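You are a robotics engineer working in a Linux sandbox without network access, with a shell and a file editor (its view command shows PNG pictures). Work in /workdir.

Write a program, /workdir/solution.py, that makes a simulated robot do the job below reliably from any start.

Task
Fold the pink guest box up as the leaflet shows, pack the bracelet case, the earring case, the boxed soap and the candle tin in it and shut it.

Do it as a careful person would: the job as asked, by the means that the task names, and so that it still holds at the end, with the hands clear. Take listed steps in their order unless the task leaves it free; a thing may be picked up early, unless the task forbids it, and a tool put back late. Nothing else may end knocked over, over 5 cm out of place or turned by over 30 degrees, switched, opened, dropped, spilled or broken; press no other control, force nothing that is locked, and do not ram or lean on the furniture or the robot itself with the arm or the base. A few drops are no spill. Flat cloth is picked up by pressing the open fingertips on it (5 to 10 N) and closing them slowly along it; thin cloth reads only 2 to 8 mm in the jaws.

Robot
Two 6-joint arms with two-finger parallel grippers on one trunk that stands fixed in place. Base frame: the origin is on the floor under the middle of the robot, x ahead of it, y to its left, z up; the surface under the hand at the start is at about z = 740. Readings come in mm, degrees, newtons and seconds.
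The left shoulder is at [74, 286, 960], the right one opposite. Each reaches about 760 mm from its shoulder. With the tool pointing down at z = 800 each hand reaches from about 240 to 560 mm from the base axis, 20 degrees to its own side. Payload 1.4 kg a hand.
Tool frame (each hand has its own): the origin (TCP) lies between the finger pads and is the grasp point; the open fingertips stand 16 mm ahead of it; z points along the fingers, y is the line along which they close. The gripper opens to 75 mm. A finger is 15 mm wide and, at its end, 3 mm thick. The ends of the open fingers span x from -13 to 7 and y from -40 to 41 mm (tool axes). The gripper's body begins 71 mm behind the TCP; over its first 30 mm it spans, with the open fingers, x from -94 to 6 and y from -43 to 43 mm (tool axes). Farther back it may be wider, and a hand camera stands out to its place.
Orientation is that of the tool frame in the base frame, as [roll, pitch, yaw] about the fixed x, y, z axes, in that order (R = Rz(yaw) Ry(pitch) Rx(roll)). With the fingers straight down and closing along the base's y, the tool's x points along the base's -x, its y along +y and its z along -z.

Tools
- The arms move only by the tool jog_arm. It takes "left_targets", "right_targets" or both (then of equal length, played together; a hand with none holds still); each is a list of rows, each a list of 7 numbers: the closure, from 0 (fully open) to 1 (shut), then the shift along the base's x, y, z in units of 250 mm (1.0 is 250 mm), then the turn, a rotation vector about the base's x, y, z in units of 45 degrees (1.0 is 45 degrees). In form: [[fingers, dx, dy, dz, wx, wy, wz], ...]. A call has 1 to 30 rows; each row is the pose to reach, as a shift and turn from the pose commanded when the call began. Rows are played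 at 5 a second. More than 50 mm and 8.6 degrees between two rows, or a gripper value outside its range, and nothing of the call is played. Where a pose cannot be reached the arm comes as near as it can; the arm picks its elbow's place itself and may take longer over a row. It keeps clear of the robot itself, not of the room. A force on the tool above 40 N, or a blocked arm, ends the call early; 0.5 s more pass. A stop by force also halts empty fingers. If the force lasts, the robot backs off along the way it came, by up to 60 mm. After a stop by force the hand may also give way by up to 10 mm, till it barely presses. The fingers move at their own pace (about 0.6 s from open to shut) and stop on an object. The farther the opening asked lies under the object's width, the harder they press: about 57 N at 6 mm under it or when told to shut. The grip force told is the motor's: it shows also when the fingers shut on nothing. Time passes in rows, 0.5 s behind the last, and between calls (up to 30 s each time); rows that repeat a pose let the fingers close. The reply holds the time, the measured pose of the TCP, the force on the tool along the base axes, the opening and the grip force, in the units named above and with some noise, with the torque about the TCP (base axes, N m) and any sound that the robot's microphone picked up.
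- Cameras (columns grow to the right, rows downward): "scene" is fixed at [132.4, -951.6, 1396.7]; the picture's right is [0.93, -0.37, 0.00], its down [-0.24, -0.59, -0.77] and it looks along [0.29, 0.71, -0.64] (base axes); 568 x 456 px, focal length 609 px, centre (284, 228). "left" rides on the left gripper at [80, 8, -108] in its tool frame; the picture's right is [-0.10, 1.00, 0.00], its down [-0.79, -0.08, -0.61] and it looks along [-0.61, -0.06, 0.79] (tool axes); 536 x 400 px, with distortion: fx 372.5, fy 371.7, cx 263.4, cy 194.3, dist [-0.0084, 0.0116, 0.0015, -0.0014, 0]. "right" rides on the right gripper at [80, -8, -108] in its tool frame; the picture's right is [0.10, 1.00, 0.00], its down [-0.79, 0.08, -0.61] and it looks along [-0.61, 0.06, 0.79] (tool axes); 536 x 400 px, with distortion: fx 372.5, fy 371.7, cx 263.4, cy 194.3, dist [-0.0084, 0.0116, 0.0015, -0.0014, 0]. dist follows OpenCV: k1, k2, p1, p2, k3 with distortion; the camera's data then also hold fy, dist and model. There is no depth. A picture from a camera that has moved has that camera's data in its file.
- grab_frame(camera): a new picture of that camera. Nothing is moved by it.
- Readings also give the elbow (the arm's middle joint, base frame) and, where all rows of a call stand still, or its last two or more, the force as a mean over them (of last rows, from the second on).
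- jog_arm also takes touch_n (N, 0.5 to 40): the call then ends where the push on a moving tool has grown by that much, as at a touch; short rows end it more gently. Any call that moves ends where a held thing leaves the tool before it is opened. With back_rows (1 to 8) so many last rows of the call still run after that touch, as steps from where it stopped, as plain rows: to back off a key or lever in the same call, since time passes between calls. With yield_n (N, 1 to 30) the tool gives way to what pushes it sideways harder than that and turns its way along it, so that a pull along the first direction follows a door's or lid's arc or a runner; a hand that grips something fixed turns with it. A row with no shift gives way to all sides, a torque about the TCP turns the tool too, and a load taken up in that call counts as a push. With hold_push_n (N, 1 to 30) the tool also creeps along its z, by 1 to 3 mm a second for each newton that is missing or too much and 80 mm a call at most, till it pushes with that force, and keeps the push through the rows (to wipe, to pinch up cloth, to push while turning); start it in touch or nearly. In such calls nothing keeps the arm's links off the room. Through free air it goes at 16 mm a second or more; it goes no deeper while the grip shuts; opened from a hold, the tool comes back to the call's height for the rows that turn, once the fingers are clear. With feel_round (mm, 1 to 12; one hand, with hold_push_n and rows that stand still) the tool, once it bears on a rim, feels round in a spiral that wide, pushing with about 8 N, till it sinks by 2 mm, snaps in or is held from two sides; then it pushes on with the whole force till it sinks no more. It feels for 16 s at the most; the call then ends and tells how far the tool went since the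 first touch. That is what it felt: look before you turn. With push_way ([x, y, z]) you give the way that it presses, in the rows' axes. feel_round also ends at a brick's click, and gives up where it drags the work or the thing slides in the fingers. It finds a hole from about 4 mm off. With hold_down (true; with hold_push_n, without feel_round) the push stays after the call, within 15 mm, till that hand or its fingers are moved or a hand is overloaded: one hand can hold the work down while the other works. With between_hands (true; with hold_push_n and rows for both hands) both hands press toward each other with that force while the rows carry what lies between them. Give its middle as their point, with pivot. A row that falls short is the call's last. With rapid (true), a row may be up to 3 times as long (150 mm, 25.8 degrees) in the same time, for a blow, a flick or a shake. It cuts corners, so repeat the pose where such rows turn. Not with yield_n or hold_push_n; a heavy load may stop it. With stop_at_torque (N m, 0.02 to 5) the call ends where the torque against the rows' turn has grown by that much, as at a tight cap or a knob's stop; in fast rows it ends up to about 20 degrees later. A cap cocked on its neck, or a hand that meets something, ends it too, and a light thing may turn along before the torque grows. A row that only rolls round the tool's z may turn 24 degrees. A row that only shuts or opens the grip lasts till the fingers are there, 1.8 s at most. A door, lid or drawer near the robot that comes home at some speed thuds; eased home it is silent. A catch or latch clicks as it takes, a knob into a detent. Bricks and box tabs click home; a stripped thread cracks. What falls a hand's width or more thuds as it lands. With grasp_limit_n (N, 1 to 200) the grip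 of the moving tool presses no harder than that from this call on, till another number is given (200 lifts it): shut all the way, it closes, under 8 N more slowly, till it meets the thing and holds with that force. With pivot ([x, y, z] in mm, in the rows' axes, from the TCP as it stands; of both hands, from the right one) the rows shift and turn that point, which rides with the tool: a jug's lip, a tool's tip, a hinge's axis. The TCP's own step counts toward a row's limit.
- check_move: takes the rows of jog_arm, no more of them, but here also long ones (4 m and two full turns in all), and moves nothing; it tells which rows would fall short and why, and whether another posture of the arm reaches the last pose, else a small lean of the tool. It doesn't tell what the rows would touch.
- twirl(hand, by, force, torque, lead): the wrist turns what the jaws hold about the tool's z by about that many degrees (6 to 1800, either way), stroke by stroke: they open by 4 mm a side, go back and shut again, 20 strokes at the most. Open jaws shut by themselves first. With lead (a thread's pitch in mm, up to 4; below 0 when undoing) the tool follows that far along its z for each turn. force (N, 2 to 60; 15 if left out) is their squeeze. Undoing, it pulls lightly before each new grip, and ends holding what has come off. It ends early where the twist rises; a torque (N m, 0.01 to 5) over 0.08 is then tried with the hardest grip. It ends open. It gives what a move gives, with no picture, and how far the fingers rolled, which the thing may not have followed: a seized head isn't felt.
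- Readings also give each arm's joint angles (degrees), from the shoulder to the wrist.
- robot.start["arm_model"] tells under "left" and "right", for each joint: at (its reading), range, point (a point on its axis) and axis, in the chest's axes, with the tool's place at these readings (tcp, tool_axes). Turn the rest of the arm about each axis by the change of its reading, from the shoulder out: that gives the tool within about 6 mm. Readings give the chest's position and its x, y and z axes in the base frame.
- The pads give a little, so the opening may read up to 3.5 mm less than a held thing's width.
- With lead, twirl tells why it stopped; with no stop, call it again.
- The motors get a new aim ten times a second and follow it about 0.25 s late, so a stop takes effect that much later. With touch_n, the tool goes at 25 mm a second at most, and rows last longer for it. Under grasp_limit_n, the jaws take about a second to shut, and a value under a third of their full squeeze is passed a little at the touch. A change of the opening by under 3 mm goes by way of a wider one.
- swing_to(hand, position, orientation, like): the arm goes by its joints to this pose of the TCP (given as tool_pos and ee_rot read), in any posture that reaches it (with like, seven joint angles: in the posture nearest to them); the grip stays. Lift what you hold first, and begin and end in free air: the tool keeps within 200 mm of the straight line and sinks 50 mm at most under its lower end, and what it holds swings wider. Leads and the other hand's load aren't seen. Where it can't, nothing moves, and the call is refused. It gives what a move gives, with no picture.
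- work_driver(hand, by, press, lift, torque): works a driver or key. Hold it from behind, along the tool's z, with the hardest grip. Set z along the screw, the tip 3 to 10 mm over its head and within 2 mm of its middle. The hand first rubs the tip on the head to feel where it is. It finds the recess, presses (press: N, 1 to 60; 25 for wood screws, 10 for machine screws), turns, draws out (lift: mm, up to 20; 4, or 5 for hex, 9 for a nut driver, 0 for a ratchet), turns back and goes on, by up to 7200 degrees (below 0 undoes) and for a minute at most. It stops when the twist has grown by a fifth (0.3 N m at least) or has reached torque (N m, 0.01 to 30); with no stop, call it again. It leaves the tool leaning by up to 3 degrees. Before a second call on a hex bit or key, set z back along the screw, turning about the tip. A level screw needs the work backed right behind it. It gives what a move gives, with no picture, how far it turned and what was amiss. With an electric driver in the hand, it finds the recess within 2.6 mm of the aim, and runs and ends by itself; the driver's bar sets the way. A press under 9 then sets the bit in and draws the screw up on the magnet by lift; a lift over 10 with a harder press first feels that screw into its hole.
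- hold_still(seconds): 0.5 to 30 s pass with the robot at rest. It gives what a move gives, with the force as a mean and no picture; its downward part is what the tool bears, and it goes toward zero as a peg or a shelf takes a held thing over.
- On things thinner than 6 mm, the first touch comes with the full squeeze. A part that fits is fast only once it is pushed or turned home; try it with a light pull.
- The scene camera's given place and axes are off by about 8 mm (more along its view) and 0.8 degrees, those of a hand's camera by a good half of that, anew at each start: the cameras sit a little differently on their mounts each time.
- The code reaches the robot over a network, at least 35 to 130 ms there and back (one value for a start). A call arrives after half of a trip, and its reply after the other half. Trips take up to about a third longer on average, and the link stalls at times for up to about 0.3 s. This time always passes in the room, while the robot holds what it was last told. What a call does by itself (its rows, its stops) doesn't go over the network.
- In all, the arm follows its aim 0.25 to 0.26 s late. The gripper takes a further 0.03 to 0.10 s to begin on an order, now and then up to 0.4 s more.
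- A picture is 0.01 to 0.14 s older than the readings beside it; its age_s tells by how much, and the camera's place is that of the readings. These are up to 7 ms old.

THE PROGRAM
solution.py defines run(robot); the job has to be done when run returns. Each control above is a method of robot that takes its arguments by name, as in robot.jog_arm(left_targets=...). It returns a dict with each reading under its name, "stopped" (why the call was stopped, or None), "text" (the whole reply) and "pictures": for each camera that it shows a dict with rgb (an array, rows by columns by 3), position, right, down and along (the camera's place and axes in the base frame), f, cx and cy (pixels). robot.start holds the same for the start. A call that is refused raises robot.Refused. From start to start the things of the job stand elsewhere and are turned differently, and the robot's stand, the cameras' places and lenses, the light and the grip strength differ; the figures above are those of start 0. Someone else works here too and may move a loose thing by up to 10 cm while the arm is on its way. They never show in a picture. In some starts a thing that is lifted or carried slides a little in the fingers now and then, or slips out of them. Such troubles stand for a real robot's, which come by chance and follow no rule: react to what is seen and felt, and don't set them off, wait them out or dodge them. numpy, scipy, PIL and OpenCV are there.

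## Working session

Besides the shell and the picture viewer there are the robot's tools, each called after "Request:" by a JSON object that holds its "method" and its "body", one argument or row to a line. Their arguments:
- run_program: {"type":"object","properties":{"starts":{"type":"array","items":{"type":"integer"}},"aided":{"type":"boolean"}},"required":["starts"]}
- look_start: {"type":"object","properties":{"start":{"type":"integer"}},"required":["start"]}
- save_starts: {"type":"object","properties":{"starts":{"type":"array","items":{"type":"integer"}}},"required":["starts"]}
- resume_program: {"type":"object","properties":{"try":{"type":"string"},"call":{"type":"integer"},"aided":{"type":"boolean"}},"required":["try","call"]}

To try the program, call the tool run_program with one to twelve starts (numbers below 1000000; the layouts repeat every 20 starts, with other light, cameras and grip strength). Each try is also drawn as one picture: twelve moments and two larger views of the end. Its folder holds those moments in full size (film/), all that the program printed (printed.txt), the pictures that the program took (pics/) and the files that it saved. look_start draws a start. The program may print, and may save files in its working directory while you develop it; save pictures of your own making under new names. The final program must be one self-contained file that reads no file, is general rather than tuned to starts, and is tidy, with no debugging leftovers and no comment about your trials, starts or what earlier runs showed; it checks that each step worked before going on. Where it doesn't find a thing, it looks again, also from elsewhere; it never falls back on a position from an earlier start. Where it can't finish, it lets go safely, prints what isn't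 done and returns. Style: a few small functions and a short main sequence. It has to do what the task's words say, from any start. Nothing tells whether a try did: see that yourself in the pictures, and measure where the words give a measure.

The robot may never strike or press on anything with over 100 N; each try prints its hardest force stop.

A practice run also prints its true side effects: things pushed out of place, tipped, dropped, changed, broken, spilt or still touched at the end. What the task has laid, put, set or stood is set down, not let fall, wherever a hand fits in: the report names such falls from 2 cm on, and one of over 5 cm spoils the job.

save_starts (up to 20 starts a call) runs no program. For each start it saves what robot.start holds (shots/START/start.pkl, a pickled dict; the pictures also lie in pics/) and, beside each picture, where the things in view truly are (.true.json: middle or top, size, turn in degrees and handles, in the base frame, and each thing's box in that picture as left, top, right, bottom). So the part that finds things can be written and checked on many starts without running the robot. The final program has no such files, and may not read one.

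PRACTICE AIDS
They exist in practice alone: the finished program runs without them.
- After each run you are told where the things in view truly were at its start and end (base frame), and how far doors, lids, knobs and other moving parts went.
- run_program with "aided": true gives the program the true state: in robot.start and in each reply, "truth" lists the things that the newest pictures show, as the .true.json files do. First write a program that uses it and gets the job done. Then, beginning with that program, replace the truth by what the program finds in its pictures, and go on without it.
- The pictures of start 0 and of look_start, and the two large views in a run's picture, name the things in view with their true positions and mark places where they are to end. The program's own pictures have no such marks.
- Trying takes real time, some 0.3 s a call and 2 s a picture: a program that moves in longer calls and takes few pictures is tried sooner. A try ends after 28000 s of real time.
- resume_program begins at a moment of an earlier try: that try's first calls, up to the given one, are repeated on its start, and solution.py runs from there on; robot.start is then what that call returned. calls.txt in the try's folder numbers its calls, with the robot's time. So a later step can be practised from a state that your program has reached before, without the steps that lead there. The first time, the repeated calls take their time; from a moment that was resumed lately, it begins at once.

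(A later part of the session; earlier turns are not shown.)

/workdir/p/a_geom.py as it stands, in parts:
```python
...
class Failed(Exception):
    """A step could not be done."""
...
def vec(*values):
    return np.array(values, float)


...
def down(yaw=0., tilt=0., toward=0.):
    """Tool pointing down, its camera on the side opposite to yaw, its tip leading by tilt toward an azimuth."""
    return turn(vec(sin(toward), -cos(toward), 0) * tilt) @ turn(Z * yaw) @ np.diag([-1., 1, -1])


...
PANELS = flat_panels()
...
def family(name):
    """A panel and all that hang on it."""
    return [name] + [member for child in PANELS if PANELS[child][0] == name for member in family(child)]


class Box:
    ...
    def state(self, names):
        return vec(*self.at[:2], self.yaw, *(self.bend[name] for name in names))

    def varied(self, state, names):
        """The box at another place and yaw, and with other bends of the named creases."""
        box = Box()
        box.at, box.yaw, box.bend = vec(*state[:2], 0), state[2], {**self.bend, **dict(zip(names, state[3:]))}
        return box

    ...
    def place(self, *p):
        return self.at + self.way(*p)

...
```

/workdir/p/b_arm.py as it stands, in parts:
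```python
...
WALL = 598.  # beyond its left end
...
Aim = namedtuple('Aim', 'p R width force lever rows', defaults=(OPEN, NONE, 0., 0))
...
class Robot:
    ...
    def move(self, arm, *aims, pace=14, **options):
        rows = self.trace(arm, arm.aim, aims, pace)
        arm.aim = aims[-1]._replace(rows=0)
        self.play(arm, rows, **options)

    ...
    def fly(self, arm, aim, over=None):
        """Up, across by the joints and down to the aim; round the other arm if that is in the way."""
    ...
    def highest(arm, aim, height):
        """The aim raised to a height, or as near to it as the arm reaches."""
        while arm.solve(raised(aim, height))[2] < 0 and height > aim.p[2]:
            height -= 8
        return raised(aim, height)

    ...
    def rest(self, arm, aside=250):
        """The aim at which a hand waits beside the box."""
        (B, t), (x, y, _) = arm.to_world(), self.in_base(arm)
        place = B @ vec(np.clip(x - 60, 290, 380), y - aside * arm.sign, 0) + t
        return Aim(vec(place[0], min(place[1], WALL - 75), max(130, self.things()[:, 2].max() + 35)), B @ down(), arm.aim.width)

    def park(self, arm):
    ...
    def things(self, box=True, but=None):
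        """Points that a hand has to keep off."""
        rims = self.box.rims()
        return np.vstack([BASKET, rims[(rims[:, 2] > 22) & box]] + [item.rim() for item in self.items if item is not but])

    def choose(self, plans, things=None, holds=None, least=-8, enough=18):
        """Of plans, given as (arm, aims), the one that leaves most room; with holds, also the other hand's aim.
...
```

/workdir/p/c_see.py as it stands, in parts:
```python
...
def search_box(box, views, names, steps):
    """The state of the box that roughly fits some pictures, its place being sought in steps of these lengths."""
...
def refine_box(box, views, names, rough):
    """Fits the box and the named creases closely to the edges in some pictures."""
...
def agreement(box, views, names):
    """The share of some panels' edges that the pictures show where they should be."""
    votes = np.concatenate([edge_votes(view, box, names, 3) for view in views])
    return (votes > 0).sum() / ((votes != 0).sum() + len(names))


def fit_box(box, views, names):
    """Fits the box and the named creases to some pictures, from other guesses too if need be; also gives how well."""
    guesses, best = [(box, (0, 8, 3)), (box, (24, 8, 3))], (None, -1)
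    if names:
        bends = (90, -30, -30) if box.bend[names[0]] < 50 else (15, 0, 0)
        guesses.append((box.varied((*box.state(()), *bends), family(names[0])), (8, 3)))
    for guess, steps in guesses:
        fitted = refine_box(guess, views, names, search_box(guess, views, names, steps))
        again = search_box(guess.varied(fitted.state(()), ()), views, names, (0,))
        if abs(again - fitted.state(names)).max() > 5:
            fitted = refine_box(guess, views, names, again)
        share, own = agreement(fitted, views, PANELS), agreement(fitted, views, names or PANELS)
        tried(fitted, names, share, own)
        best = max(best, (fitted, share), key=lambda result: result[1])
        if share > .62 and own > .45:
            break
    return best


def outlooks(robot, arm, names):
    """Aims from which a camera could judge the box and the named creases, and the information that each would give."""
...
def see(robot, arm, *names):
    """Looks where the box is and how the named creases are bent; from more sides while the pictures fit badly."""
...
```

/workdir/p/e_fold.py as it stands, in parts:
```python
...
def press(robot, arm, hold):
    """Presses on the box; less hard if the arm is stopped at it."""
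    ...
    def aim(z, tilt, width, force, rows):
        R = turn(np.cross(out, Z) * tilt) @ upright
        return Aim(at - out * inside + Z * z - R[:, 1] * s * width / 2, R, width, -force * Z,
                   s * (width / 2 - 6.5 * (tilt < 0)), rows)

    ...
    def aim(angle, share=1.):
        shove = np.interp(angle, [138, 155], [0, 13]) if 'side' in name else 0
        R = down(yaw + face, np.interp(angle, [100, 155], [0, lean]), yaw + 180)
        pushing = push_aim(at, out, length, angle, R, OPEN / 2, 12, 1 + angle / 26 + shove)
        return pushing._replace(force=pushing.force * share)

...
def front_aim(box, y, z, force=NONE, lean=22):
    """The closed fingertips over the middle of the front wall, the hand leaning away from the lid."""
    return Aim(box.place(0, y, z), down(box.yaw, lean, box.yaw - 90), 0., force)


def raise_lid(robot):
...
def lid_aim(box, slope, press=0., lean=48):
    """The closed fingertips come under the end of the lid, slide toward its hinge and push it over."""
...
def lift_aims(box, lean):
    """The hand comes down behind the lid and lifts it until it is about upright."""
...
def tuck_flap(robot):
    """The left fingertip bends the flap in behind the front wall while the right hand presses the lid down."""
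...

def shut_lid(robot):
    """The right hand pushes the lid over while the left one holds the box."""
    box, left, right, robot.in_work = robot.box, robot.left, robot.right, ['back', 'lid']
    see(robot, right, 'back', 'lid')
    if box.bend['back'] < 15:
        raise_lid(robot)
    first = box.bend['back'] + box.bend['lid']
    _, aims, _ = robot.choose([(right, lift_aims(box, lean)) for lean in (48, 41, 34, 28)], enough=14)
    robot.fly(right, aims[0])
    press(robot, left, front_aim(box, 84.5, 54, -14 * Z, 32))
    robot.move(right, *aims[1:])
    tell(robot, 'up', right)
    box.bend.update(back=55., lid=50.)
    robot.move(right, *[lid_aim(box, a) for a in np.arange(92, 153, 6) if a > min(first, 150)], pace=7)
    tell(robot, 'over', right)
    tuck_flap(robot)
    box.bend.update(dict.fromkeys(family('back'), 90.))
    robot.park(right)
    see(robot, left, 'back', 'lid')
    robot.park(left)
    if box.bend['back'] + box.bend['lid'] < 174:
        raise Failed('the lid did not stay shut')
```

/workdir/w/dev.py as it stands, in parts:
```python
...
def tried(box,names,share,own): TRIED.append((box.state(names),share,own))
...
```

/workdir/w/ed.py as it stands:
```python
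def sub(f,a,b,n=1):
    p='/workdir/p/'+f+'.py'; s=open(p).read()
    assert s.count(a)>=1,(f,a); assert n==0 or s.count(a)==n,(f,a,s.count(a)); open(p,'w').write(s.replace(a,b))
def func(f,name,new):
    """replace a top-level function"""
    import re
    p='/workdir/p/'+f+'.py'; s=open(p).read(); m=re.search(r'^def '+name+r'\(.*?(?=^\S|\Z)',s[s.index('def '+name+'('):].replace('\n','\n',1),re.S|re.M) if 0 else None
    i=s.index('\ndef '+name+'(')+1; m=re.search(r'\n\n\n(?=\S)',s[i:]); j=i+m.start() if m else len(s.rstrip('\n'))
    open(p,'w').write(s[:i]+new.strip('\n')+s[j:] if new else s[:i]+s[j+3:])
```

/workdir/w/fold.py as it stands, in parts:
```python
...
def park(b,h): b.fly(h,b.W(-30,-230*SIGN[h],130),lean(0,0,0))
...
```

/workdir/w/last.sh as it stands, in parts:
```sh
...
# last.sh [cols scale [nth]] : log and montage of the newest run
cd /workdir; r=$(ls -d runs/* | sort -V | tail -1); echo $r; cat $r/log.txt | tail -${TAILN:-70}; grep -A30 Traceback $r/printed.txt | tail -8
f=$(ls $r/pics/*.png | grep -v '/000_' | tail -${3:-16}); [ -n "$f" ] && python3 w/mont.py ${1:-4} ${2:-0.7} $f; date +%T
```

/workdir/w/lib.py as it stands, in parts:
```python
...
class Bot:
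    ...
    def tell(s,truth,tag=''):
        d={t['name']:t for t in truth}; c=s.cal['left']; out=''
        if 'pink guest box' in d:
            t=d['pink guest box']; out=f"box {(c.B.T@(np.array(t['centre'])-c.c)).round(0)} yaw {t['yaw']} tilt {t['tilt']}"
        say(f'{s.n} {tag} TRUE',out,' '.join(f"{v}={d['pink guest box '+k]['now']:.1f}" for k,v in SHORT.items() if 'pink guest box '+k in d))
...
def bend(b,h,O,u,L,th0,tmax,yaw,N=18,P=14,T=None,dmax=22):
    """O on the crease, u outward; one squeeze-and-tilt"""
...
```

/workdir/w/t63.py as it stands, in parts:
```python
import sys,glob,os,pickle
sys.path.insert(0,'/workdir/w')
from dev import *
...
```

```bash
cd /workdir; for f in runs/05[3-9]*/log.txt runs/06*/log.txt; do grep -H " see .* own [^ ]* [^ ]* [^ ]*$" $f; done | sed 's#runs/##; s#/log.txt##' | cut -c1-200
```

```text
058_start141:168 see [35. 53.] 0.0 q0.64 err [0.5 3.4] 0.0 Sn=16/16 own 0.64/0.15 0.64/0.15 0.55/0.13
058_start141:289 see [ 9. 45.] -1.2 q0.72 err [ 0.6 -1.5] -0.2 F=88/90 own 0.72/0.38 0.72/0.38 0.57/0.12
058_start142:101 see [-1.  2.] 0.3 q0.61 err [0.2 1.7] -0.0 Sn=9/8 own 0.61/0.43 0.61/0.43 0.13/0.11
058_start142:461 see [-67.  -4.] 2.8 q0.75 err [ 3.2 -0.8] -0.5 Wn=78/78 own 0.75/0.42 0.75/0.42 0.75/0.42
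058_start142:492 see [-72.  -3.] 2.1 q0.89 err [0.5 0.5] -0.3 Wn=77/78 own 0.89/0.36 0.89/0.36 0.89/0.36
058_start144:366 see [67. 64.] -0.5 q0.69 err [3.4 4. ] 0.2 F=157/90 own 0.69/0.33 0.69/0.33 0.56/0.33
058_start144:373 see [93. 99.] -0.6 q0.50 err [-0.3  1.3] 0.1 Sf=92/91 Sn=92/91 own 0.48/0.63 0.48/0.63 0.50/0.70
058_start144:375 see [94. 99.] -0.5 q0.52 err [0.4 1.7] 0.1 Sf=92/91 Sn=92/91 own 0.49/0.59 0.49/0.59 0.52/0.71
058_start144:389 see [ 97. 108.] -1.2 q0.61 err [ 0.1 12.5] 0.4 Sf=93/91 Sn=90/90 own 0.61/0.84 0.61/0.84 0.61/0.84
058_start144:429 see [ 62. 103.] -0.4 q0.60 err [-1.6  2.7] 0.2 Sf=92/91 Sn=90/90 own 0.60/0.68 0.60/0.68 0.60/0.68
058_start144:449 see [ 61. 105.] -1.9 q0.52 err [-0.4  4.2] -0.3 Wf=54/24 own 0.52/0.69 0.52/0.69 0.52/0.69
058_start144:451 see [ 60. 102.] -1.7 q0.61 err [-1.  2.] -0.0 Wf=24/24 own 0.61/0.99 0.61/0.99 0.61/0.99
058_start144:469 see [ 98. 117.] -0.6 q0.57 err [-2.1 14.6] 0.0 Sf=93/91 Sn=90/90 own 0.57/0.75 0.57/0.75 0.57/0.75
058_start144:613 see [101. 116.] -0.5 q0.50 err [-3.1  2.1] 0.1 B=16/15 L=71/72 own 0.50/0.51 0.50/0.51 0.40/0.47
058_start144:615 see [101. 116.] -0.5 q0.55 err [-3.8  2.3] 0.1 B=17/15 L=71/72 own 0.55/0.68 0.55/0.68 0.45/0.72
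058_start144:619 see [102. 118.] -0.8 q0.46 err [-2.6  3.9] -0.2 B=9/15 L=79/72 own 0.45/0.57 0.45/0.57 0.46/0.83
058_start144:621 see [101. 116.] -0.7 q0.62 err [-3.1  2.4] -0.0 B=16/15 L=72/72 own 0.62/0.90 0.62/0.90 0.26/0.09
058_start144:639 see [102. 120.] -0.2 q0.54 err [-2.   4.2] 0.5 B=21/25 L=80/76 own 0.54/0.81 0.38/0.05 0.42/0.21
058_start144:641 see [102. 120.] -0.2 q0.42 err [-1.9  4.1] 0.4 B=13/25 L=88/76 own 0.42/0.61 0.31/0.03 0.37/0.25
058_start144:643 see [102. 117.] -0.3 q0.37 err [-2.3  1. ] 0.4 B=18/23 L=78/70 own 0.37/0.30 0.17/0.12 0.35/0.23
058_start144:652 see [ 96. 117.] -9.6 q0.38 err [  0.3 -14. ] -1.9 B=70/44 L=90/92 own 0.38/0.43 0.36/0.46 0.32/0.22
058_start144:654 see [ 93. 119.] -7.7 q0.40 err [ -3.1 -12. ] -0.1 B=44/27 L=70/80 own 0.35/0.42 0.40/0.58 0.29/0.30
058_start144:656 see [ 89. 102.] -7.3 q0.37 err [ -6.7 -28.2] 0.3 B=67/27 L=51/81 own 0.31/0.30 0.37/0.60 0.23/0.14
058_start144:665 see [129. 124.] 9.8 q0.57 err [5.5 5.7] -0.5 B=-3/0 L=86/56 own 0.57/0.30 0.43/0.71 0.52/0.29
058_start144:669 see [145. 107.] 9.3 q0.20 err [ 21.4 -11.6] -1.1 B=4/0 L=66/66 own 0.20/0.43 0.17/0.35 0.17/0.21
058_start144:671 see [142.  63.] 10.3 q0.20 err [ 19.2 -55.4] -0.0 B=13/0 L=80/66 own 0.13/0.26 0.20/0.39 0.20/0.13
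058_start144:673 see [143.  47.] 10.8 q0.25 err [ 19.7 -71.3] 0.4 B=36/0 L=55/66 own 0.21/0.43 0.20/0.51 0.25/0.05
058_start144:683 see [140.  66.] 11.1 q0.31 err [ 17.2 -52.3] 0.8 B=66/0 L=8/66 own 0.29/0.56 0.24/0.27 0.31/0.71
058_start144:685 see [132. 119.] 10.2 q0.28 err [8.7 0.3] -0.1 B=7/0 L=59/61 own 0.28/0.29 0.22/0.26 0.22/0.40
058_start144:687 see [132. 121.] 11.8 q0.26 err [8.8 2.4] 1.4 B=-1/0 L=63/61 own 0.26/0.25 0.17/0.21 0.25/0.51
058_start147:286 see [-50.  90.] -0.7 q0.61 err [1.8 2.7] 1.0 F=53/50 I=38/87 own 0.61/0.53 0.61/0.53 0.27/0.35
058_start148:238 see [14.  0.] 0.2 q0.61 err [5.7 1.5] -0.1 I=11/7 own 0.61/0.49 0.61/0.49 0.61/0.49
058_start148:248 see [20. -2.] -0.6 q0.35 err [7.3 0.9] 0.1 I=12/8 own 0.35/0.34 0.35/0.34 0.15/0.08
058_start148:250 see [19. -4.] -0.1 q0.44 err [ 6.3 -0.5] 0.6 I=11/8 own 0.44/0.58 0.44/0.58 0.20/0.23
058_start148:252 see [18. -5.] 0.3 q0.50 err [ 5.5 -1.8] 1.0 I=9/8 own 0.50/0.76 0.50/0.76 0.48/0.68
058_start148:273 see [22. -3.] -0.4 q0.60 err [8.8 0.6] 0.3 I=19/16 own 0.60/0.45 0.60/0.45 0.43/0.46
058_start148:331 see [ 6. -3.] 0.2 q0.60 err [-0.8 -1.8] -0.0 F=85/90 own 0.60/0.54 0.60/0.54 0.50/0.47
058_start148:496 see [42. 39.] -1.3 q0.85 err [0.2 0.3] 0.4 Wn=78/77 own 0.85/0.42 0.85/0.42 0.85/0.42
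058_start148:609 see [35. 37.] -2.3 q0.86 err [-1.5  1.1] 0.5 Wn=77/77 own 0.86/0.41 0.86/0.41 0.86/0.41
058_start152:101 see [-2.  0.] 0.2 q0.59 err [-1.   0.3] 0.4 Sn=10/9 own 0.59/0.25 0.59/0.25 0.23/0.31
058_start152:274 see [-79.  67.] -0.4 q0.60 err [ 0.1 -1.4] -0.2 I=16/16 own 0.60/0.93 0.60/0.93 0.30/0.40
058_start152:297 see [-80.  70.] 0.1 q0.59 err [-1.4  1.4] 0.3 F=89/90 own 0.59/0.46 0.59/0.46 0.14/0.05
058_start152:493 see [-79.  82.] -0.3 q0.55 err [ 0.1 -1. ] -0.1 B=87/89 L=88/93 own 0.55/0.77 0.51/0.79 0.38/0.38
058_start152:495 see [-77.  83.] -0.2 q0.49 err [ 2.2 -0.1] -0.0 B=86/89 L=89/93 own 0.49/0.69 0.49/0.69 0.48/0.83
058_start153:470 see [-7. 40.] -4.5 q0.73 err [0.8 0.9] -0.5 Wn=79/78 own 0.73/0.40 0.73/0.40 0.73/0.40
058_start153:490 see [-10.  39.] -5.1 q0.66 err [-0.8  0.4] -0.1 Wn=75/76 own 0.66/0.42 0.66/0.42 0.66/0.43
058_start153:557 see [ 1. 45.] -2.7 q0.74 err [ 0.7 -0.1] 0.3 Wn=78/78 own 0.60/0.68 0.60/0.68 0.74/0.45
058_start154:144 see [-70.   2.] 0.4 q0.62 err [-3.3  0.1] -0.0 Sf=9/9 own 0.62/0.95 0.62/0.95 0.54/0.86
058_start154:280 see [-68.  23.] 0.9 q0.55 err [0.7 2.1] 0.4 F=52/50 I=39/86 own 0.55/0.53 0.55/0.53 0.44/0.12
058_start154:282 see [-69.  22.] 1.0 q0.61 err [-0.1  1.6] 0.5 F=51/50 I=40/86 own 0.61/0.63 0.61/0.63 0.56/0.55
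058_start154:300 see [-67.  23.] 0.5 q0.62 err [2.5 1.6] 0.1 F=87/90 own 0.62/0.78 0.62/0.78 0.32/0.00
058_start154:553 see [-29.  35.] 0.9 q0.81 err [-0.4 -2.4] -0.6 B=25/25 L=0/-1 own 0.81/0.42 0.81/0.42 0.80/0.40
058_start155:478 see [-63.   4.] 0.4 q0.61 err [ 0.7 -3.4] 0.1 B=26/25 L=-1/-1 own 0.61/0.51 0.61/0.51 0.50/0.19
058_start159:114 see [-0.  2.] 0.1 q0.59 err [-1.4  2.3] 0.1 Sn=14/13 own 0.59/0.22 0.59/0.22 0.48/0.20
058_start159:434 see [-72. 109.] -0.1 q0.61 err [-1.7  4.2] -0.1 Wn=19/18 own 0.61/0.73 0.61/0.73 0.61/0.73
058_start159:446 see [-70. 104.] 0.2 q0.74 err [ 0.5 -0.9] 0.2 Wn=76/76 own 0.74/0.32 0.74/0.32 0.74/0.32
058_start159:474 see [-79. 101.] -0.6 q0.56 err [ 2.3 -0.7] -0.6 P=6/5 own 0.56/0.91 0.56/0.91 0.56/0.91
060_start160:102 see [-1.  1.] -0.1 q0.53 err [0.5 1.5] -0.0 Sn=12/12 own 0.53/0.04 0.53/0.04 0.23/0.01
060_start160:104 see [-1.  2.] 0.0 q0.62 err [0.1 2.1] 0.1 Sn=13/12 own 0.62/0.24 0.62/0.24 0.51/0.23
060_start160:115 see [3. 1.] -0.0 q0.57 err [0.3 1.2] 0.0 Sn=22/21 own 0.57/0.00 0.57/0.00 0.20/0.00
060_start160:172 see [-93.  61.] -0.3 q0.57 err [0.4 0.4] -0.3 Sf=20/20 own 0.57/0.94 0.57/0.94 0.54/0.92
060_start160:322 see [-83. 103.] 0.5 q0.71 err [ 1.  -0.9] 0.6 F=87/90 own 0.71/0.35 0.71/0.35 0.60/0.22
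060_start160:409 see [-16. 155.] -1.1 q0.72 err [-0.7 -0.1] -0.1 Wn=22/19 own 0.72/0.20 0.72/0.20 0.72/0.20
060_start160:454 see [-14. 163.] -1.0 q0.84 err [1.1 1.4] 0.1 P=67/67 own 0.77/0.38 0.77/0.38 0.84/0.79
060_start160:476 see [-15. 157.] -1.8 q0.68 err [ 1.4 -3.8] -0.7 B=2/-1 L=25/28 own 0.68/0.33 0.68/0.33 0.41/0.00
060_start161:303 see [ 5. 53.] 0.4 q0.73 err [-0.1 -0.9] 0.4 F=88/90 own 0.73/0.21 0.73/0.21 0.61/0.21
060_start162:111 see [2. 3.] 0.1 q0.59 err [0.5 3.9] 0.8 Sn=19/18 own 0.59/0.57 0.59/0.57 0.30/0.19
060_start162:124 see [ 3. -2.] 0.1 q0.83 err [ 0.8 -1. ] -0.3 Sn=86/86 Efn=-11/-12 Ebn=-11/-12 own 0.67/0.44 0.67/0.44 0.83/0.89
060_start162:271 see [-55.  -3.] 5.2 q0.24 err [5.3 3.2] 0.8 F=88/90 own 0.24/0.00 0.24/0.00 0.23/0.00
060_start162:273 see [-57.  -4.] 4.9 q0.52 err [4.2 2.3] 0.5 F=88/90 own 0.52/0.07 0.52/0.07 0.25/0.15
060_start163:225 see [-1. -1.] 0.1 q0.61 err [-0.7 -1.3] 0.1 Sf=4/4 own 0.61/0.60 0.61/0.60 0.48/0.49
060_start163:235 see [-112.   65.] -15.3 q0.13 err [-108.2   65.2] -15.3 Sf=64/17 own 0.00/0.00 0.13/0.00 0.00/0.00
060_start163:237 see [-91.  54.] -1.4 q0.06 err [-87.4  53.8] -1.4 Sf=49/17 own 0.05/0.00 0.06/0.01 0.06/0.11
060_start163:239 see [-5.  2.] -0.1 q0.20 err [-1.3  2.3] -0.1 Sf=111/17 own 0.20/0.01 0.08/0.00 0.03/0.00
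060_start163:326 see [72. 96.] -3.2 q0.59 err [-2.8  3.8] -0.2 Sn=-2/2 own 0.59/0.92 0.59/0.92 0.24/0.69
060_start163:491 see [56. 92.] -0.9 q0.49 err [9.9 0.5] 0.1 I=20/18 own 0.49/0.46 0.49/0.46 0.30/0.50
060_start163:509 see [54. 93.] -1.2 q0.54 err [7.8 1.1] -0.2 F=67/49 I=27/65 own 0.51/0.43 0.51/0.43 0.54/0.38
060_start163:511 see [54. 93.] -0.9 q0.54 err [7.8 1. ] 0.1 F=50/49 I=14/65 own 0.54/0.47 0.54/0.47 0.32/0.35
060_start163:515 see [53. 93.] -1.6 q0.44 err [6.8 1.4] -0.6 F=74/49 I=-2/65 own 0.41/0.28 0.41/0.28 0.44/0.07
060_start163:517 see [52. 90.] -1.7 q0.54 err [ 6.2 -2.4] -0.7 F=47/49 I=20/65 own 0.54/0.34 0.54/0.34 0.34/0.02
060_start163:570 see [52. 94.] -0.9 q0.55 err [5.6 1.6] 0.1 F=48/50 I=22/65 own 0.55/0.73 0.55/0.73 0.53/0.64
060_start164:252 see [71. 54.] -0.4 q0.60 err [3.7 0.1] 0.3 I=2/2 own 0.60/0.84 0.60/0.84 0.44/0.47
060_start164:262 see [68. 53.] -0.5 q0.60 err [ 1.6 -0.1] 0.1 I=11/11 own 0.60/0.94 0.60/0.94 0.60/0.94
060_start164:273 see [66. 51.] -0.8 q0.62 err [-0.3  0.5] -0.1 I=19/17 own 0.62/0.97 0.62/0.97 0.29/0.34
060_start164:316 see [66. 53.] -0.7 q0.59 err [-0.3  1.4] -0.1 I=20/17 own 0.59/0.99 0.59/0.99 0.27/0.15
060_start164:334 see [67. 52.] -0.7 q0.55 err [1.1 0.7] -0.1 F=89/90 own 0.55/0.29 0.55/0.29 0.48/0.21
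060_start164:336 see [67. 53.] -0.7 q0.57 err [0.9 1.5] -0.1 F=90/90 own 0.57/0.29 0.57/0.29 0.44/0.18
060_start165:331 see [-81. 103.] 1.3 q0.49 err [-1.2 -2.6] 1.0 F=81/90 own 0.49/0.14 0.49/0.14 0.39/0.25
060_start165:333 see [-79. 105.] 1.2 q0.61 err [ 0.4 -1.4] 0.8 F=87/90 own 0.61/0.26 0.61/0.26 0.49/0.26
060_start165:528 see [-20. 167.] -1.8 q0.71 err [ 1.4 -3.4] -0.1 B=27/24 L=-2/-1 own 0.71/0.27 0.71/0.27 0.49/0.02
060_start169:288 see [-50.  30.] 0.3 q0.66 err [1.3 1.9] 0.3 F=88/90 own 0.66/0.21 0.66/0.21 0.47/0.22
060_start171:111 see [-5.  0.] 0.3 q0.35 err [ 0.1 -0. ] 0.4 Sf=18/16 own 0.35/0.32 0.35/0.32 0.34/0.31
060_start171:113 see [-6. -0.] 0.2 q0.52 err [-0.5 -0.1] 0.3 Sf=17/16 own 0.52/0.53 0.52/0.53 0.38/0.51
060_start171:397 see [ 95. 141.] -1.8 q0.67 err [-0.8 -2.2] 0.3 F=86/90 own 0.67/0.28 0.67/0.28 0.56/0.28
060_start171:616 see [100. 150.] -0.0 q0.67 err [ 0.4 -3.3] 0.1 B=26/25 L=-2/-1 own 0.67/0.32 0.67/0.32 0.54/0.50
061_start166:297 see [-51.  18.] -0.6 q0.86 err [-1.7 -0.8] 0.1 F=85/90 own 0.86/0.09 0.86/0.09 0.69/0.09
062_start172:125 see [ 8. -3.] 0.7 q0.82 err [ 1.  -2.2] -0.0 Sn=85/86 Efn=-10/-10 Ebn=-10/-10 own 0.58/0.35 0.58/0.35 0.82/0.93
062_start172:156 see [-86.  47.] -0.6 q0.61 err [ 0.2 -0.7] -0.3 Sf=6/6 own 0.61/0.91 0.61/0.91 0.53/0.88
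062_start172:270 see [-92.  42.] -1.2 q0.72 err [3.5 2.1] 0.0 F=89/90 own 0.72/0.00 0.72/0.00 0.51/0.00
062_start172:417 see [-77.  33.] -0.5 q0.72 err [-1.9 -3.7] -0.2 B=26/26 L=-1/-1 own 0.72/0.43 0.72/0.43 0.45/0.20
062_start172:478 see [-78.  33.] -0.6 q0.47 err [-2.6 -4.1] -0.3 B=26/26 L=-1/-1 own 0.47/0.41 0.47/0.41 0.07/0.04
062_start173:392 see [-3. 55.] -1.3 q0.66 err [0.6 7.3] -0.3 P=67/70 own 0.60/0.26 0.60/0.26 0.66/0.54
062_start174:142 see [-70.   3.] 0.4 q0.60 err [-0.9 -1. ] 0.1 Sf=9/9 own 0.60/0.96 0.60/0.96 0.56/0.96
062_start174:279 see [-65.  16.] 0.9 q0.57 err [4.1 2.2] -0.5 F=88/90 own 0.57/0.14 0.57/0.14 0.43/0.07
062_start174:417 see [-34.  32.] -0.0 q0.74 err [-3.1 -2.8] -0.4 B=26/26 L=-1/-1 own 0.74/0.33 0.74/0.33 0.63/0.31
062_start175:201 see [-91.  -5.] 0.8 q0.55 err [2.5 0.5] -0.4 I=14/11 own 0.55/0.59 0.55/0.59 0.53/0.56
062_start175:259 see [-94.  -7.] 0.8 q0.75 err [-0.2  1.5] -0.4 F=88/90 own 0.75/0.06 0.75/0.06 0.32/0.00
062_start176:286 see [-53.  -0.] 2.2 q0.64 err [3.4 2.2] -0.1 F=89/90 own 0.64/0.00 0.64/0.00 0.58/0.15
062_start176:339 see [-56.   2.] 2.2 q0.51 err [-0.6  5.7] -0.1 Wn=13/10 own 0.51/0.46 0.51/0.46 0.51/0.46
062_start176:371 see [-55.  -1.] 0.5 q0.61 err [-2.8  0.8] 0.3 Sf=109/90 Sn=91/90 own 0.54/0.52 0.54/0.52 0.61/0.66
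062_start176:415 see [-48.   0.] -1.4 q0.60 err [ 3.1 -7.4] -0.7 B=26/26 L=-0/-1 own 0.60/0.77 0.59/0.77 0.50/0.47
062_start177:256 see [35.  1.] -0.3 q0.61 err [3.5 3.4] -0.3 F=89/90 own 0.61/0.05 0.61/0.05 0.53/0.07
062_start177:289 see [27. -7.] -0.5 q0.82 err [-3.8 -4.6] 0.5 Wf=95/96 own 0.55/0.87 0.55/0.87 0.82/0.85
062_start178:272 see [-65.  11.] 0.1 q0.72 err [ 3.  -2.2] 0.1 F=87/90 own 0.72/0.35 0.72/0.35 0.58/0.34
062_start179:280 see [-79. 105.] -0.3 q0.72 err [3.  1.7] -0.3 F=92/90 own 0.72/0.13 0.72/0.13 0.54/0.09
062_start179:321 see [-71. 107.] 0.0 q0.58 err [-3.3  2.7] 0.0 Sf=88/90 Sn=92/90 own 0.58/0.56 0.58/0.56 0.48/0.54
062_start179:416 see [-83. 154.] 0.6 q0.69 err [-2.3  1.2] -0.4 B=2/1 L=-2/-1 own 0.69/0.16 0.69/0.16 0.52/0.16
062_start179:425 see [-83. 153.] 0.8 q0.67 err [-1.6  0.1] -0.2 B=-2/1 L=3/-1 own 0.67/0.13 0.67/0.13 0.55/0.15
062_start180:302 see [-79. 104.] 0.3 q0.56 err [5.3 3.1] 0.4 I=18/14 own 0.56/0.59 0.56/0.59 0.32/0.40
062_start183:199 see [79. 88.] -4.1 q0.67 err [-0.7 -0.3] -0.1 Sn=17/17 own 0.67/0.38 0.67/0.38 0.56/0.37
062_start183:315 see [46. 92.] -1.3 q0.60 err [ 2.5 -1.1] -0.3 F=89/90 own 0.60/0.49 0.60/0.49 0.40/0.03
062_start183:322 see [ 37. 143.] -1.0 q0.59 err [-1.3 -0.6] 0.0 Sf=91/89 Sn=90/90 own 0.59/0.94 0.59/0.94 0.57/0.93
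062_start183:446 see [ 78. 151.] -0.5 q0.56 err [-2.6  3.6] -0.5 Wn=17/16 own 0.56/0.51 0.56/0.51 0.56/0.51
062_start183:584 see [ 83. 155.] 0.3 q0.62 err [1.9 2.9] 0.3 B=85/90 L=95/92 own 0.62/0.95 0.62/0.95 0.52/0.76
062_start184:265 see [72. 52.] 0.3 q0.53 err [4.2 2.4] -0.0 I=18/14 own 0.49/0.69 0.49/0.69 0.53/0.82
062_start184:267 see [72. 52.] 0.2 q0.54 err [4.7 2.9] -0.2 I=18/14 own 0.53/0.69 0.53/0.69 0.54/0.69
062_start184:312 see [70. 52.] 0.1 q0.73 err [3.5 2.8] -0.2 F=89/90 own 0.73/0.31 0.73/0.31 0.56/0.22
062_start184:319 see [ 96. 101.] -0.7 q0.46 err [0.5 1. ] -0.0 Sf=91/90 Sn=91/90 own 0.46/0.70 0.46/0.70 0.42/0.69
062_start184:321 see [ 95. 100.] -0.8 q0.57 err [0.  0.3] -0.2 Sf=91/90 Sn=91/90 own 0.57/0.81 0.57/0.81 0.53/0.81
062_start184:552 see [ 97. 165.] 2.4 q0.75 err [-2.  -0.3] 0.0 B=26/24 L=-2/-2 own 0.75/0.39 0.75/0.39 0.65/0.00
062_start186:280 see [-61.  21.] 1.4 q0.47 err [0.8 1.5] 0.1 I=4/3 own 0.47/0.61 0.47/0.61 0.47/0.62
062_start186:282 see [-59.  20.] 1.4 q0.56 err [2.5 0.8] 0.1 I=3/3 own 0.56/0.59 0.56/0.59 0.56/0.59
062_start186:350 see [-61.  18.] 1.4 q0.65 err [1.3 1.2] 0.1 F=87/90 own 0.65/0.24 0.65/0.24 0.34/0.00
062_start186:496 see [-63.  13.] 1.0 q0.78 err [-0.8 -1.4] -0.3 B=25/26 L=1/-1 own 0.78/0.44 0.78/0.44 0.61/0.20
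062_start186:555 see [-63.  17.] 1.5 q0.46 err [-0.4  2.7] 0.2 B=32/26 L=-2/-1 own 0.46/0.26 0.46/0.26 0.16/0.25
065_start181:311 see [-4. 99.] -0.7 q0.64 err [-0.3  0.6] 0.3 Sf=92/90 Sn=90/90 own 0.62/0.69 0.62/0.69 0.64/0.92
065_start181:429 see [ 32. 102.] 0.6 q0.82 err [-1.8  0.9] -0.4 B=32/31 L=-2/-1 own 0.82/0.43 0.82/0.43 0.32/0.00
065_start182:102 see [-0.  2.] 0.3 q0.59 err [0.7 1.9] -0.0 Sn=9/9 own 0.59/0.32 0.59/0.32 0.20/0.08
065_start182:134 see [-59. -10.] 4.0 q0.60 err [-1.5 -0.5] -0.3 Sn=88/88 own 0.60/0.42 0.60/0.42 0.12/0.21
065_start182:297 see [-77.  -7.] 5.2 q0.55 err [2.6 4.4] -0.1 F=91/90 own 0.55/0.07 0.55/0.07 0.28/0.05
065_start182:299 see [-76.  -7.] 5.1 q0.50 err [3.3 4.5] -0.3 F=90/90 own 0.50/0.11 0.50/0.11 0.23/0.02
065_start182:330 see [-81. -14.] 3.0 q0.53 err [-0.6 -4.5] -0.4 Wf=78/22 own 0.53/0.74 0.53/0.74 0.53/0.74
065_start185:287 see [-79. 104.] -1.2 q0.64 err [ 1.8 -1. ] -0.6 F=88/90 own 0.64/0.11 0.64/0.11 0.53/0.05
065_start185:294 see [-16. 156.] -0.6 q0.53 err [-1.5 -0.9] 0.0 Sf=89/89 Sn=91/90 own 0.53/0.95 0.53/0.95 0.51/0.94
065_start185:296 see [-16. 156.] -0.6 q0.55 err [-1.5 -0.8] 0.0 Sf=89/89 Sn=91/90 own 0.55/0.88 0.55/0.88 0.53/0.88
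065_start189:493 see [-44.  31.] 1.7 q0.60 err [4.1 3.6] -0.3 B=84/90 L=96/93 own 0.60/0.93 0.60/0.93 0.59/0.70
065_start190:242 see [-42.  -1.] 1.2 q0.56 err [-3.9  1.8] -0.3 Sf=91/89 Sn=92/90 Eff=-40/-40 Efn=-38/-39 own 0.56/0.58 0.56/0.58 0.55/0.58
065_start190:282 see [-38.  -1.] 1.5 q0.75 err [1.4 1.7] 0.0 F=88/90 own 0.75/0.29 0.75/0.29 0.44/0.00
065_start191:111 see [-1. -3.] 0.2 q0.38 err [ 0.6 -2.8] 0.3 Sf=23/18 own 0.37/0.28 0.37/0.28 0.38/0.30
065_start191:113 see [-2.  0.] -0.2 q0.54 err [-0.4  0.1] -0.1 Sf=19/18 own 0.54/0.51 0.54/0.51 0.45/0.50
065_start191:336 see [60. 75.] -1.6 q0.65 err [ 1.8 -0.9] -0.5 F=87/90 own 0.65/0.00 0.65/0.00 0.30/0.06
065_start191:402 see [ 56. 132.] 0.5 q0.56 err [-0.9  2.1] 0.6 Wf=13/11 own 0.56/0.45 0.56/0.45 0.56/0.45
065_start193:230 see [-38.  -3.] 0.5 q0.45 err [4.9 1.7] 0.5 I=20/18 own 0.45/0.59 0.45/0.59 0.45/0.59
065_start193:232 see [-38.  -3.] 0.6 q0.47 err [4.7 1.8] 0.6 I=20/18 own 0.47/0.49 0.47/0.49 0.47/0.48
065_start193:234 see [-39.  -3.] 0.6 q0.52 err [4.5 1.5] 0.6 I=20/18 own 0.52/0.50 0.52/0.50 0.51/0.49
065_start193:291 see [-44.  -5.] -0.4 q0.47 err [ 3.6 -2.5] -0.4 F=85/90 own 0.47/0.42 0.47/0.42 0.34/0.20
065_start193:293 see [-47.  -4.] -0.1 q0.69 err [ 1.  -1.1] -0.1 F=86/90 own 0.69/0.31 0.69/0.31 0.50/0.28
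065_start195:111 see [-2.  0.] 0.2 q0.65 err [-1.   0.2] 0.0 Sn=11/11 own 0.65/0.37 0.65/0.37 0.56/0.23
065_start195:123 see [3. 3.] -0.1 q0.59 err [-0.4  2.9] 0.6 Sn=20/19 own 0.59/0.23 0.59/0.23 0.49/0.23
065_start195:236 see [-95.  -0.] 0.6 q0.57 err [2.3 2. ] 0.3 I=13/11 own 0.57/0.59 0.57/0.59 0.57/0.59
065_start196:121 see [ 1. -1.] -0.2 q0.61 err [-1.2  0.3] -0.5 Sn=17/17 own 0.61/0.49 0.61/0.49 0.57/0.45
065_start196:259 see [-55.  -2.] 1.1 q0.60 err [-0.5  1.8] -0.1 I=21/18 own 0.60/0.60 0.60/0.60 0.60/0.59
065_start196:277 see [-49.  -4.] 1.1 q0.41 err [4.7 0.2] -0.2 F=87/90 own 0.41/0.00 0.41/0.00 0.25/0.02
065_start196:279 see [-49.   0.] 1.1 q0.39 err [4.6 4.5] -0.1 F=89/90 own 0.39/0.00 0.39/0.00 0.20/0.00
065_start196:281 see [-51.  -2.] 0.9 q0.54 err [3.3 2.5] -0.4 F=88/90 own 0.54/0.24 0.54/0.24 0.36/0.09
065_start196:382 see [-52.  -9.] 1.3 q0.71 err [-1.2 -3.5] -1.0 B=27/28 L=1/-1 own 0.71/0.41 0.71/0.41 0.22/0.00
065_start196:483 see [-46.   3.] 1.9 q0.54 err [5.1 3.7] 0.6 B=84/90 L=96/93 own 0.54/0.89 0.54/0.89 0.43/0.89
065_start196:485 see [-46.   3.] 1.8 q0.53 err [4.9 3.6] 0.5 B=84/90 L=96/93 own 0.53/0.85 0.53/0.85 0.51/0.57
065_start199:101 see [ 0. -1.] -0.4 q0.65 err [ 1.1 -0.7] -0.4 Sn=9/9 own 0.65/0.34 0.65/0.34 0.19/0.08
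065_start199:321 see [-82. 104.] -0.9 q0.56 err [2.2 2.2] 0.1 F=93/90 own 0.56/0.27 0.56/0.27 0.21/0.24
065_start199:370 see [-70. 106.] 0.1 q0.55 err [-0.9  0.7] 0.1 Sf=91/89 Sn=89/89 own 0.55/0.43 0.55/0.43 0.54/0.61
065_start199:372 see [-70. 106.] 0.0 q0.60 err [-0.7  1.1] 0.0 Sf=91/89 Sn=90/89 own 0.60/0.58 0.60/0.58 0.58/0.62
065_start199:435 see [-80. 114.] -0.2 q0.57 err [-0.7 -0.8] -0.2 P=22/20 own 0.57/0.82 0.57/0.81 0.49/0.74
065_start199:541 see [-77. 121.] -0.9 q0.52 err [2.  6.2] -0.9 B=86/28 L=77/-1 own 0.50/0.17 0.50/0.17 0.52/0.39
065_start199:543 see [-80. 113.] -0.2 q0.63 err [-0.6 -1.6] -0.2 B=30/28 L=-2/-1 own 0.63/0.28 0.63/0.28 0.45/0.03
```

```bash
cd /workdir; cat > /tmp/e.py <<'E'
import sys; sys.path.insert(0,'/workdir/w')
from ed import *
func('c_see','fit_box','''def fit_box(box, views, names):
    """Fits the box and the named creases to some pictures, from other guesses too if need be; also gives how well.

    A guess with the creases bent quite otherwise than expected has to fit clearly better."""
    guesses, fits = [(box, (0, 8, 3), 0), (box, (24, 8, 3), 0)], []
    if names:
        bends = (90, -30, -30) if box.bend[names[0]] < 50 else (15, 0, 0)
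        guesses.append((box.varied((*box.state(()), *bends), family(names[0])), (8, 3), .1))
    for guess, steps, handicap in guesses:
        fitted = refine_box(guess, views, names, search_box(guess, views, names, steps))
        again = search_box(guess.varied(fitted.state(()), ()), views, names, (0,))
        if abs(again - fitted.state(names)).max() > 5:
            fitted = refine_box(guess, views, names, again)
        share, own = agreement(fitted, views, PANELS), agreement(fitted, views, names or PANELS)
        tried(fitted, names, share, own)
        fits.append((share + own / 3 - handicap, fitted, share))
        if share > .62 and own > .45:
            break
    return max(fits, key=lambda result: result[0])[1:]
''')
sub('b_arm','''        return Aim(vec(place[0], min(place[1], WALL - 75), max(130, self.things()[:, 2].max() + 35)), B @ down(), arm.aim.width)
''','''        low = Aim(vec(place[0], min(place[1], WALL - 75), 130), B @ down(), arm.aim.width)
        return self.highest(arm, low, self.things()[:, 2].max() + 35)
''')
func('e_fold','shut_lid','''def push_lid_over(robot):
    """The right hand pushes the lid over while the left one holds the box."""
    box, left, right = robot.box, robot.left, robot.right
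    first = box.bend['back'] + box.bend['lid']
    _, aims, _ = robot.choose([(right, lift_aims(box, lean)) for lean in (48, 41, 34, 28)], enough=14)
    robot.fly(right, aims[0])
    press(robot, left, front_aim(box, 84.5, 54, -14 * Z, 32))
    robot.move(right, *aims[1:])
    tell(robot, 'up', right)
    box.bend.update(back=55., lid=50.)
    robot.move(right, *[lid_aim(box, a) for a in np.arange(92, 153, 6) if a > min(first, 150)], pace=7)
    tell(robot, 'over', right)


def looks_shut(robot, arm):
    see(robot, arm, 'back', 'lid')
    return robot.box.bend['back'] + robot.box.bend['lid'] >= 174


def shut_lid(robot):
    box, robot.in_work = robot.box, ['back', 'lid']
    pushed = box.bend['lid'] > 30
    if not (looks_shut(robot, robot.right) and pushed):
        if box.bend['back'] < 15:
            raise_lid(robot)
        push_lid_over(robot)
        tuck_flap(robot)
        box.bend.update(dict.fromkeys(family('back'), 90.))
    robot.park(robot.right)
    if not looks_shut(robot, robot.left):
        raise Failed('the lid did not stay shut')
    robot.park(robot.left)
''')
E
python3 /tmp/e.py; python3 w/build.py /tmp/s.py; sed -n 1,140p p/e_fold.py
```

```text
1942 lines; undefined set() ; unused set() ; long []
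# ---------------------------------------------------------------- folding

KEEPS = .58  # share of its bend that a crease keeps
HALF_ROLLED = {'front': 51., 'ridge': 45., 'inner': 55.}  # how the front wall stands if it is rolled but not locked


def crease(box, name, along):
    """A point on a panel's crease, the level direction away from it, and the panel's length."""
    parent, at, out, outline = PANELS[name]
    R, t = box.frames()[parent]
    length = 51. if name == 'inner' else ((outline - at) @ out).max()
    return R @ (at + abs(np.cross(out, Z)) * along) + t, R @ out, length


def slope(box, name):
    return box.bend[name] + (box.bend['ridge'] + box.bend['front'] if name == 'inner' else 0)


def holds_at(box, spots, swept=BASKET, width=0.):
    """Ways for a hand to press the blank down, on spots given as (x, y toward the hand's own side).

    With open jaws both fingertips bear on it, so that it cannot turn about them."""
    def holds(arm):
        leans = [(tilt, yaw, yaw) for tilt, yaw in product((12, 22, 32, 40), (90, 60, 120))] if width else product(
            (20, 32, 44), (90, 55), (0, 50, 90))
        aims = [Aim(box.place(x, -y * arm.sign, 0), down(yaw * arm.sign, tilt, toward * arm.sign), width, -(20 + width / 10) * Z)
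                for (x, y), (tilt, toward, yaw) in product(spots, leans)]
        return [aim for aim in aims if hand_gap(aim, swept) > 10]
    return holds


def press(robot, arm, hold):
    """Presses on the box; less hard if the arm is stopped at it."""
    above = raised(hold, hold.p[2] + 12)
    robot.fly(arm, above)
    for share in (1, .8, .6):
        with suppress(HeldUp):
            robot.move(arm, hold._replace(force=NONE, rows=2), hold._replace(force=hold.force * share))
            note('   press', robot.now(arm).p - hold.p)
            if robot.now(arm).p[2] > hold.p[2] - 12:
                return
            break
        robot.move(arm, raised(hold, hold.p[2] + 30))
        robot.swing(arm, above)
    raise Failed(f'the {arm.name} hand missed the box')


def flick_aims(box, name, along, face, top, push):
    """One fingertip presses inside the crease, the other squeezes the edge, and the hand tilts about the first."""
    at, out, length = crease(box, name, along)
    upright = down(atan2(out[1], out[0]) + face)
    s, edge = -np.sign(upright[:, 1] @ out), length * cos(slope(box, name))
    inside = min(67 - edge, 20)
    at = at + upright[:, 0] * 20 * (name == 'inner')  # so that the gripper's body stays between the sides

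    def aim(z, tilt, width, force, rows):
        R = turn(np.cross(out, Z) * tilt) @ upright
        return Aim(at - out * inside + Z * z - R[:, 1] * s * width / 2, R, width, -force * Z,
                   s * (width / 2 - 6.5 * (tilt < 0)), rows)

    span = edge + inside
    return [aim(15, -2.5, OPEN, 0, 0), aim(0, -2.5, OPEN, 0, 3), aim(0, -2.5, OPEN, push, 3), aim(0, -2.5, span, push, 3),
            *[aim(0, tilt, span - tilt / 5, push, 1) for tilt in (top * .27, top * .63, top)],
            aim(0, top * .7, span - 6, push, 2), aim(0, 15, OPEN, push, 3), aim(0, 5, OPEN, 0, 3)]


def flick(robot, arm, aims):
    robot.fly(arm, aims[0])
    robot.move(arm, *aims[1:3])
    robot.shut(arm, 13, aims[3])
    tell(robot, 'edge', arm)
    robot.play(arm, [(q, 0.) for q, _ in robot.trace(arm, aims[3], aims[4:7])], rapid=True)
    robot.wait(1)
    tell(robot, 'held', arm)
    if robot.width(arm) > 32:
        robot.wait(2.5)
    arm.aim = aims[6]._replace(width=robot.width(arm))
    robot.move(arm, aims[7]._replace(width=min(OPEN, arm.aim.width + 4)), *aims[8:])


def lift(robot, name, least, arms, alongs, tops=(33,)):
    """Flicks a flat panel up until it stays so high that a finger can get at its edge."""
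    box, push, robot.in_work = robot.box, 18, family(name)
    for tries in range(12):
        if slope(box, name) >= max(least - tries, 12):
            return
        at, out, length = crease(box, name, 0)
        clear(robot, np.array([at + out * (length + d) + np.cross(out, Z) * a for d in (5, 20, 32) for a in range(-35, 36, 10)]))
        plans = [(arm, flick_aims(box, name, -along * arm.sign, face * arm.sign, top, push))
                 for top, arm, along, face in product(tops, arms, alongs, (90, -90))]
        plans.sort(key=lambda plan: min(plan[0].solve(aim)[1][2] for aim in plan[1][2:7]) < 55)  # a bent elbow is softer
        arm, aims, _ = robot.choose(plans, robot.things(False))
        try:
            flick(robot, arm, aims)
        except HeldUp:
            push = max(push - 2.5, 12)
            robot.free()
        box.bend[name] = max(box.bend[name], 12.)
        see(robot, arm, name)
    raise Failed(f'the {name} would not come up')


def push_aim(at, out, length, angle, R, finger, deep, force, width=OPEN):
    """A fingertip, `finger` mm from the hand's middle along `out`, pushes a panel that stands at an angle."""
    along, normal = out * cos(angle) + Z * sin(angle), Z * cos(angle) - out * sin(angle)
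    on_face = np.clip((angle - 70) / 40, 0, 1)
    point = (length * along - deep * Z) * (1 - on_face) + ((length - 10) * along - CARD / 2 * normal) * on_face
    s = np.sign(R[:, 1] @ out)
    return Aim(at - Z * CARD / 2 + point - R[:, 1] * s * finger, R, width,
               force * normal - np.interp(angle, [0, 30, 70, 100], [7, 5, 2, 0]) * along, s * finger, 1)


def sweep_aims(box, name, along, face, top, lean):
    """The pad of the outer finger pushes a raised panel over, and eases it back."""
    at, out, length = crease(box, name, along)
    yaw, first = atan2(out[1], out[0]), max(14, box.bend[name] - 8)
    length -= 7 * (first > 45)

    def aim(angle, share=1.):
        shove = np.interp(angle, [138, 155], [0, 13]) if 'side' in name else 0
        R = down(yaw + face, np.interp(angle, [100, 155], [0, lean]), yaw + 180)
        pushing = push_aim(at, out, length, angle, R, OPEN / 2, 12, 1 + angle / 26 + shove)
        return pushing._replace(force=pushing.force * share)

    start = aim(first, 0)
    return ([start._replace(p=start.p + out * 11 + Z * 6), start._replace(rows=2), aim(first)._replace(rows=3)]
            + [aim(a) for a in (*np.arange(5, 60, 5), *np.linspace(62, top - 14, int(top / 7) - 10),
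                                *np.linspace(top - 10, top, 4)) if a > first]
            + [aim(top * (1 + share) / 2, share) for share in np.linspace(1, 0, 8)])


def sweep(robot, name, alongs, spots, top):
    """Folds a raised panel far over and holds it there, while the other hand holds the blank down."""
    box = robot.box
    plans = [(arm, sweep_aims(box, name, -along * arm.sign, face * arm.sign, top, lean))
             for lean, arm, along, face in product((0, 12), (robot.right, robot.left), alongs, (90, -90))]
    swept = np.vstack([box.rims(family(name), **{name: bend}) for bend in (90, (90 + top) / 2, top)])
    try:
        arm, aims, hold = robot.choose(plans, robot.things(False), holds_at(box, spots, swept, 44. * ('side' in name)), least=4)
    except NoRoom:
```

```bash
cd /workdir; cat > /tmp/e.py <<'E'
import sys; sys.path.insert(0,'/workdir/w')
from ed import *
sub('e_fold','''    pushed = box.bend['lid'] > 30
    if not (looks_shut(robot, robot.right) and pushed):
''','''    if not looks_shut(robot, robot.right):
''')
E
python3 /tmp/e.py; timeout 300 python3 w/dry.py 7 | tail -8 | cut -c1-200; cat w/driver_full.py; cp w/driver_full.py solution.py
```

```text
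  bring [348. -81.] [68.84 47.81  0.  ] 0 
     hold [ 0. 28.  0.] 20 0 14 [ -82.2  -253.33   22.12] 
  pick bracelet case left [-32.5  372.62   8.  ] 11 12 64.0
  pick earring case left [-82.75 473.52   1.  ] 100 12 70.0
  pick boxed soap left [110.01 343.13   8.  ] 1 12 75.0
  pick candle tin right [ 127.31 -384.28   10.  ] -61 24 75.0
  DONE 
  t 1149 21
import sys; sys.path.insert(0,'/workdir/w')
import dev
def run(link): dev.go(dev.begin(link))
```

```bash
cd /workdir; python3 w/build.py solution.py; cp solution.py w/sol_067.py; cp -r p w/p_067
```

```text
1941 lines; undefined set() ; unused set() ; long []
```

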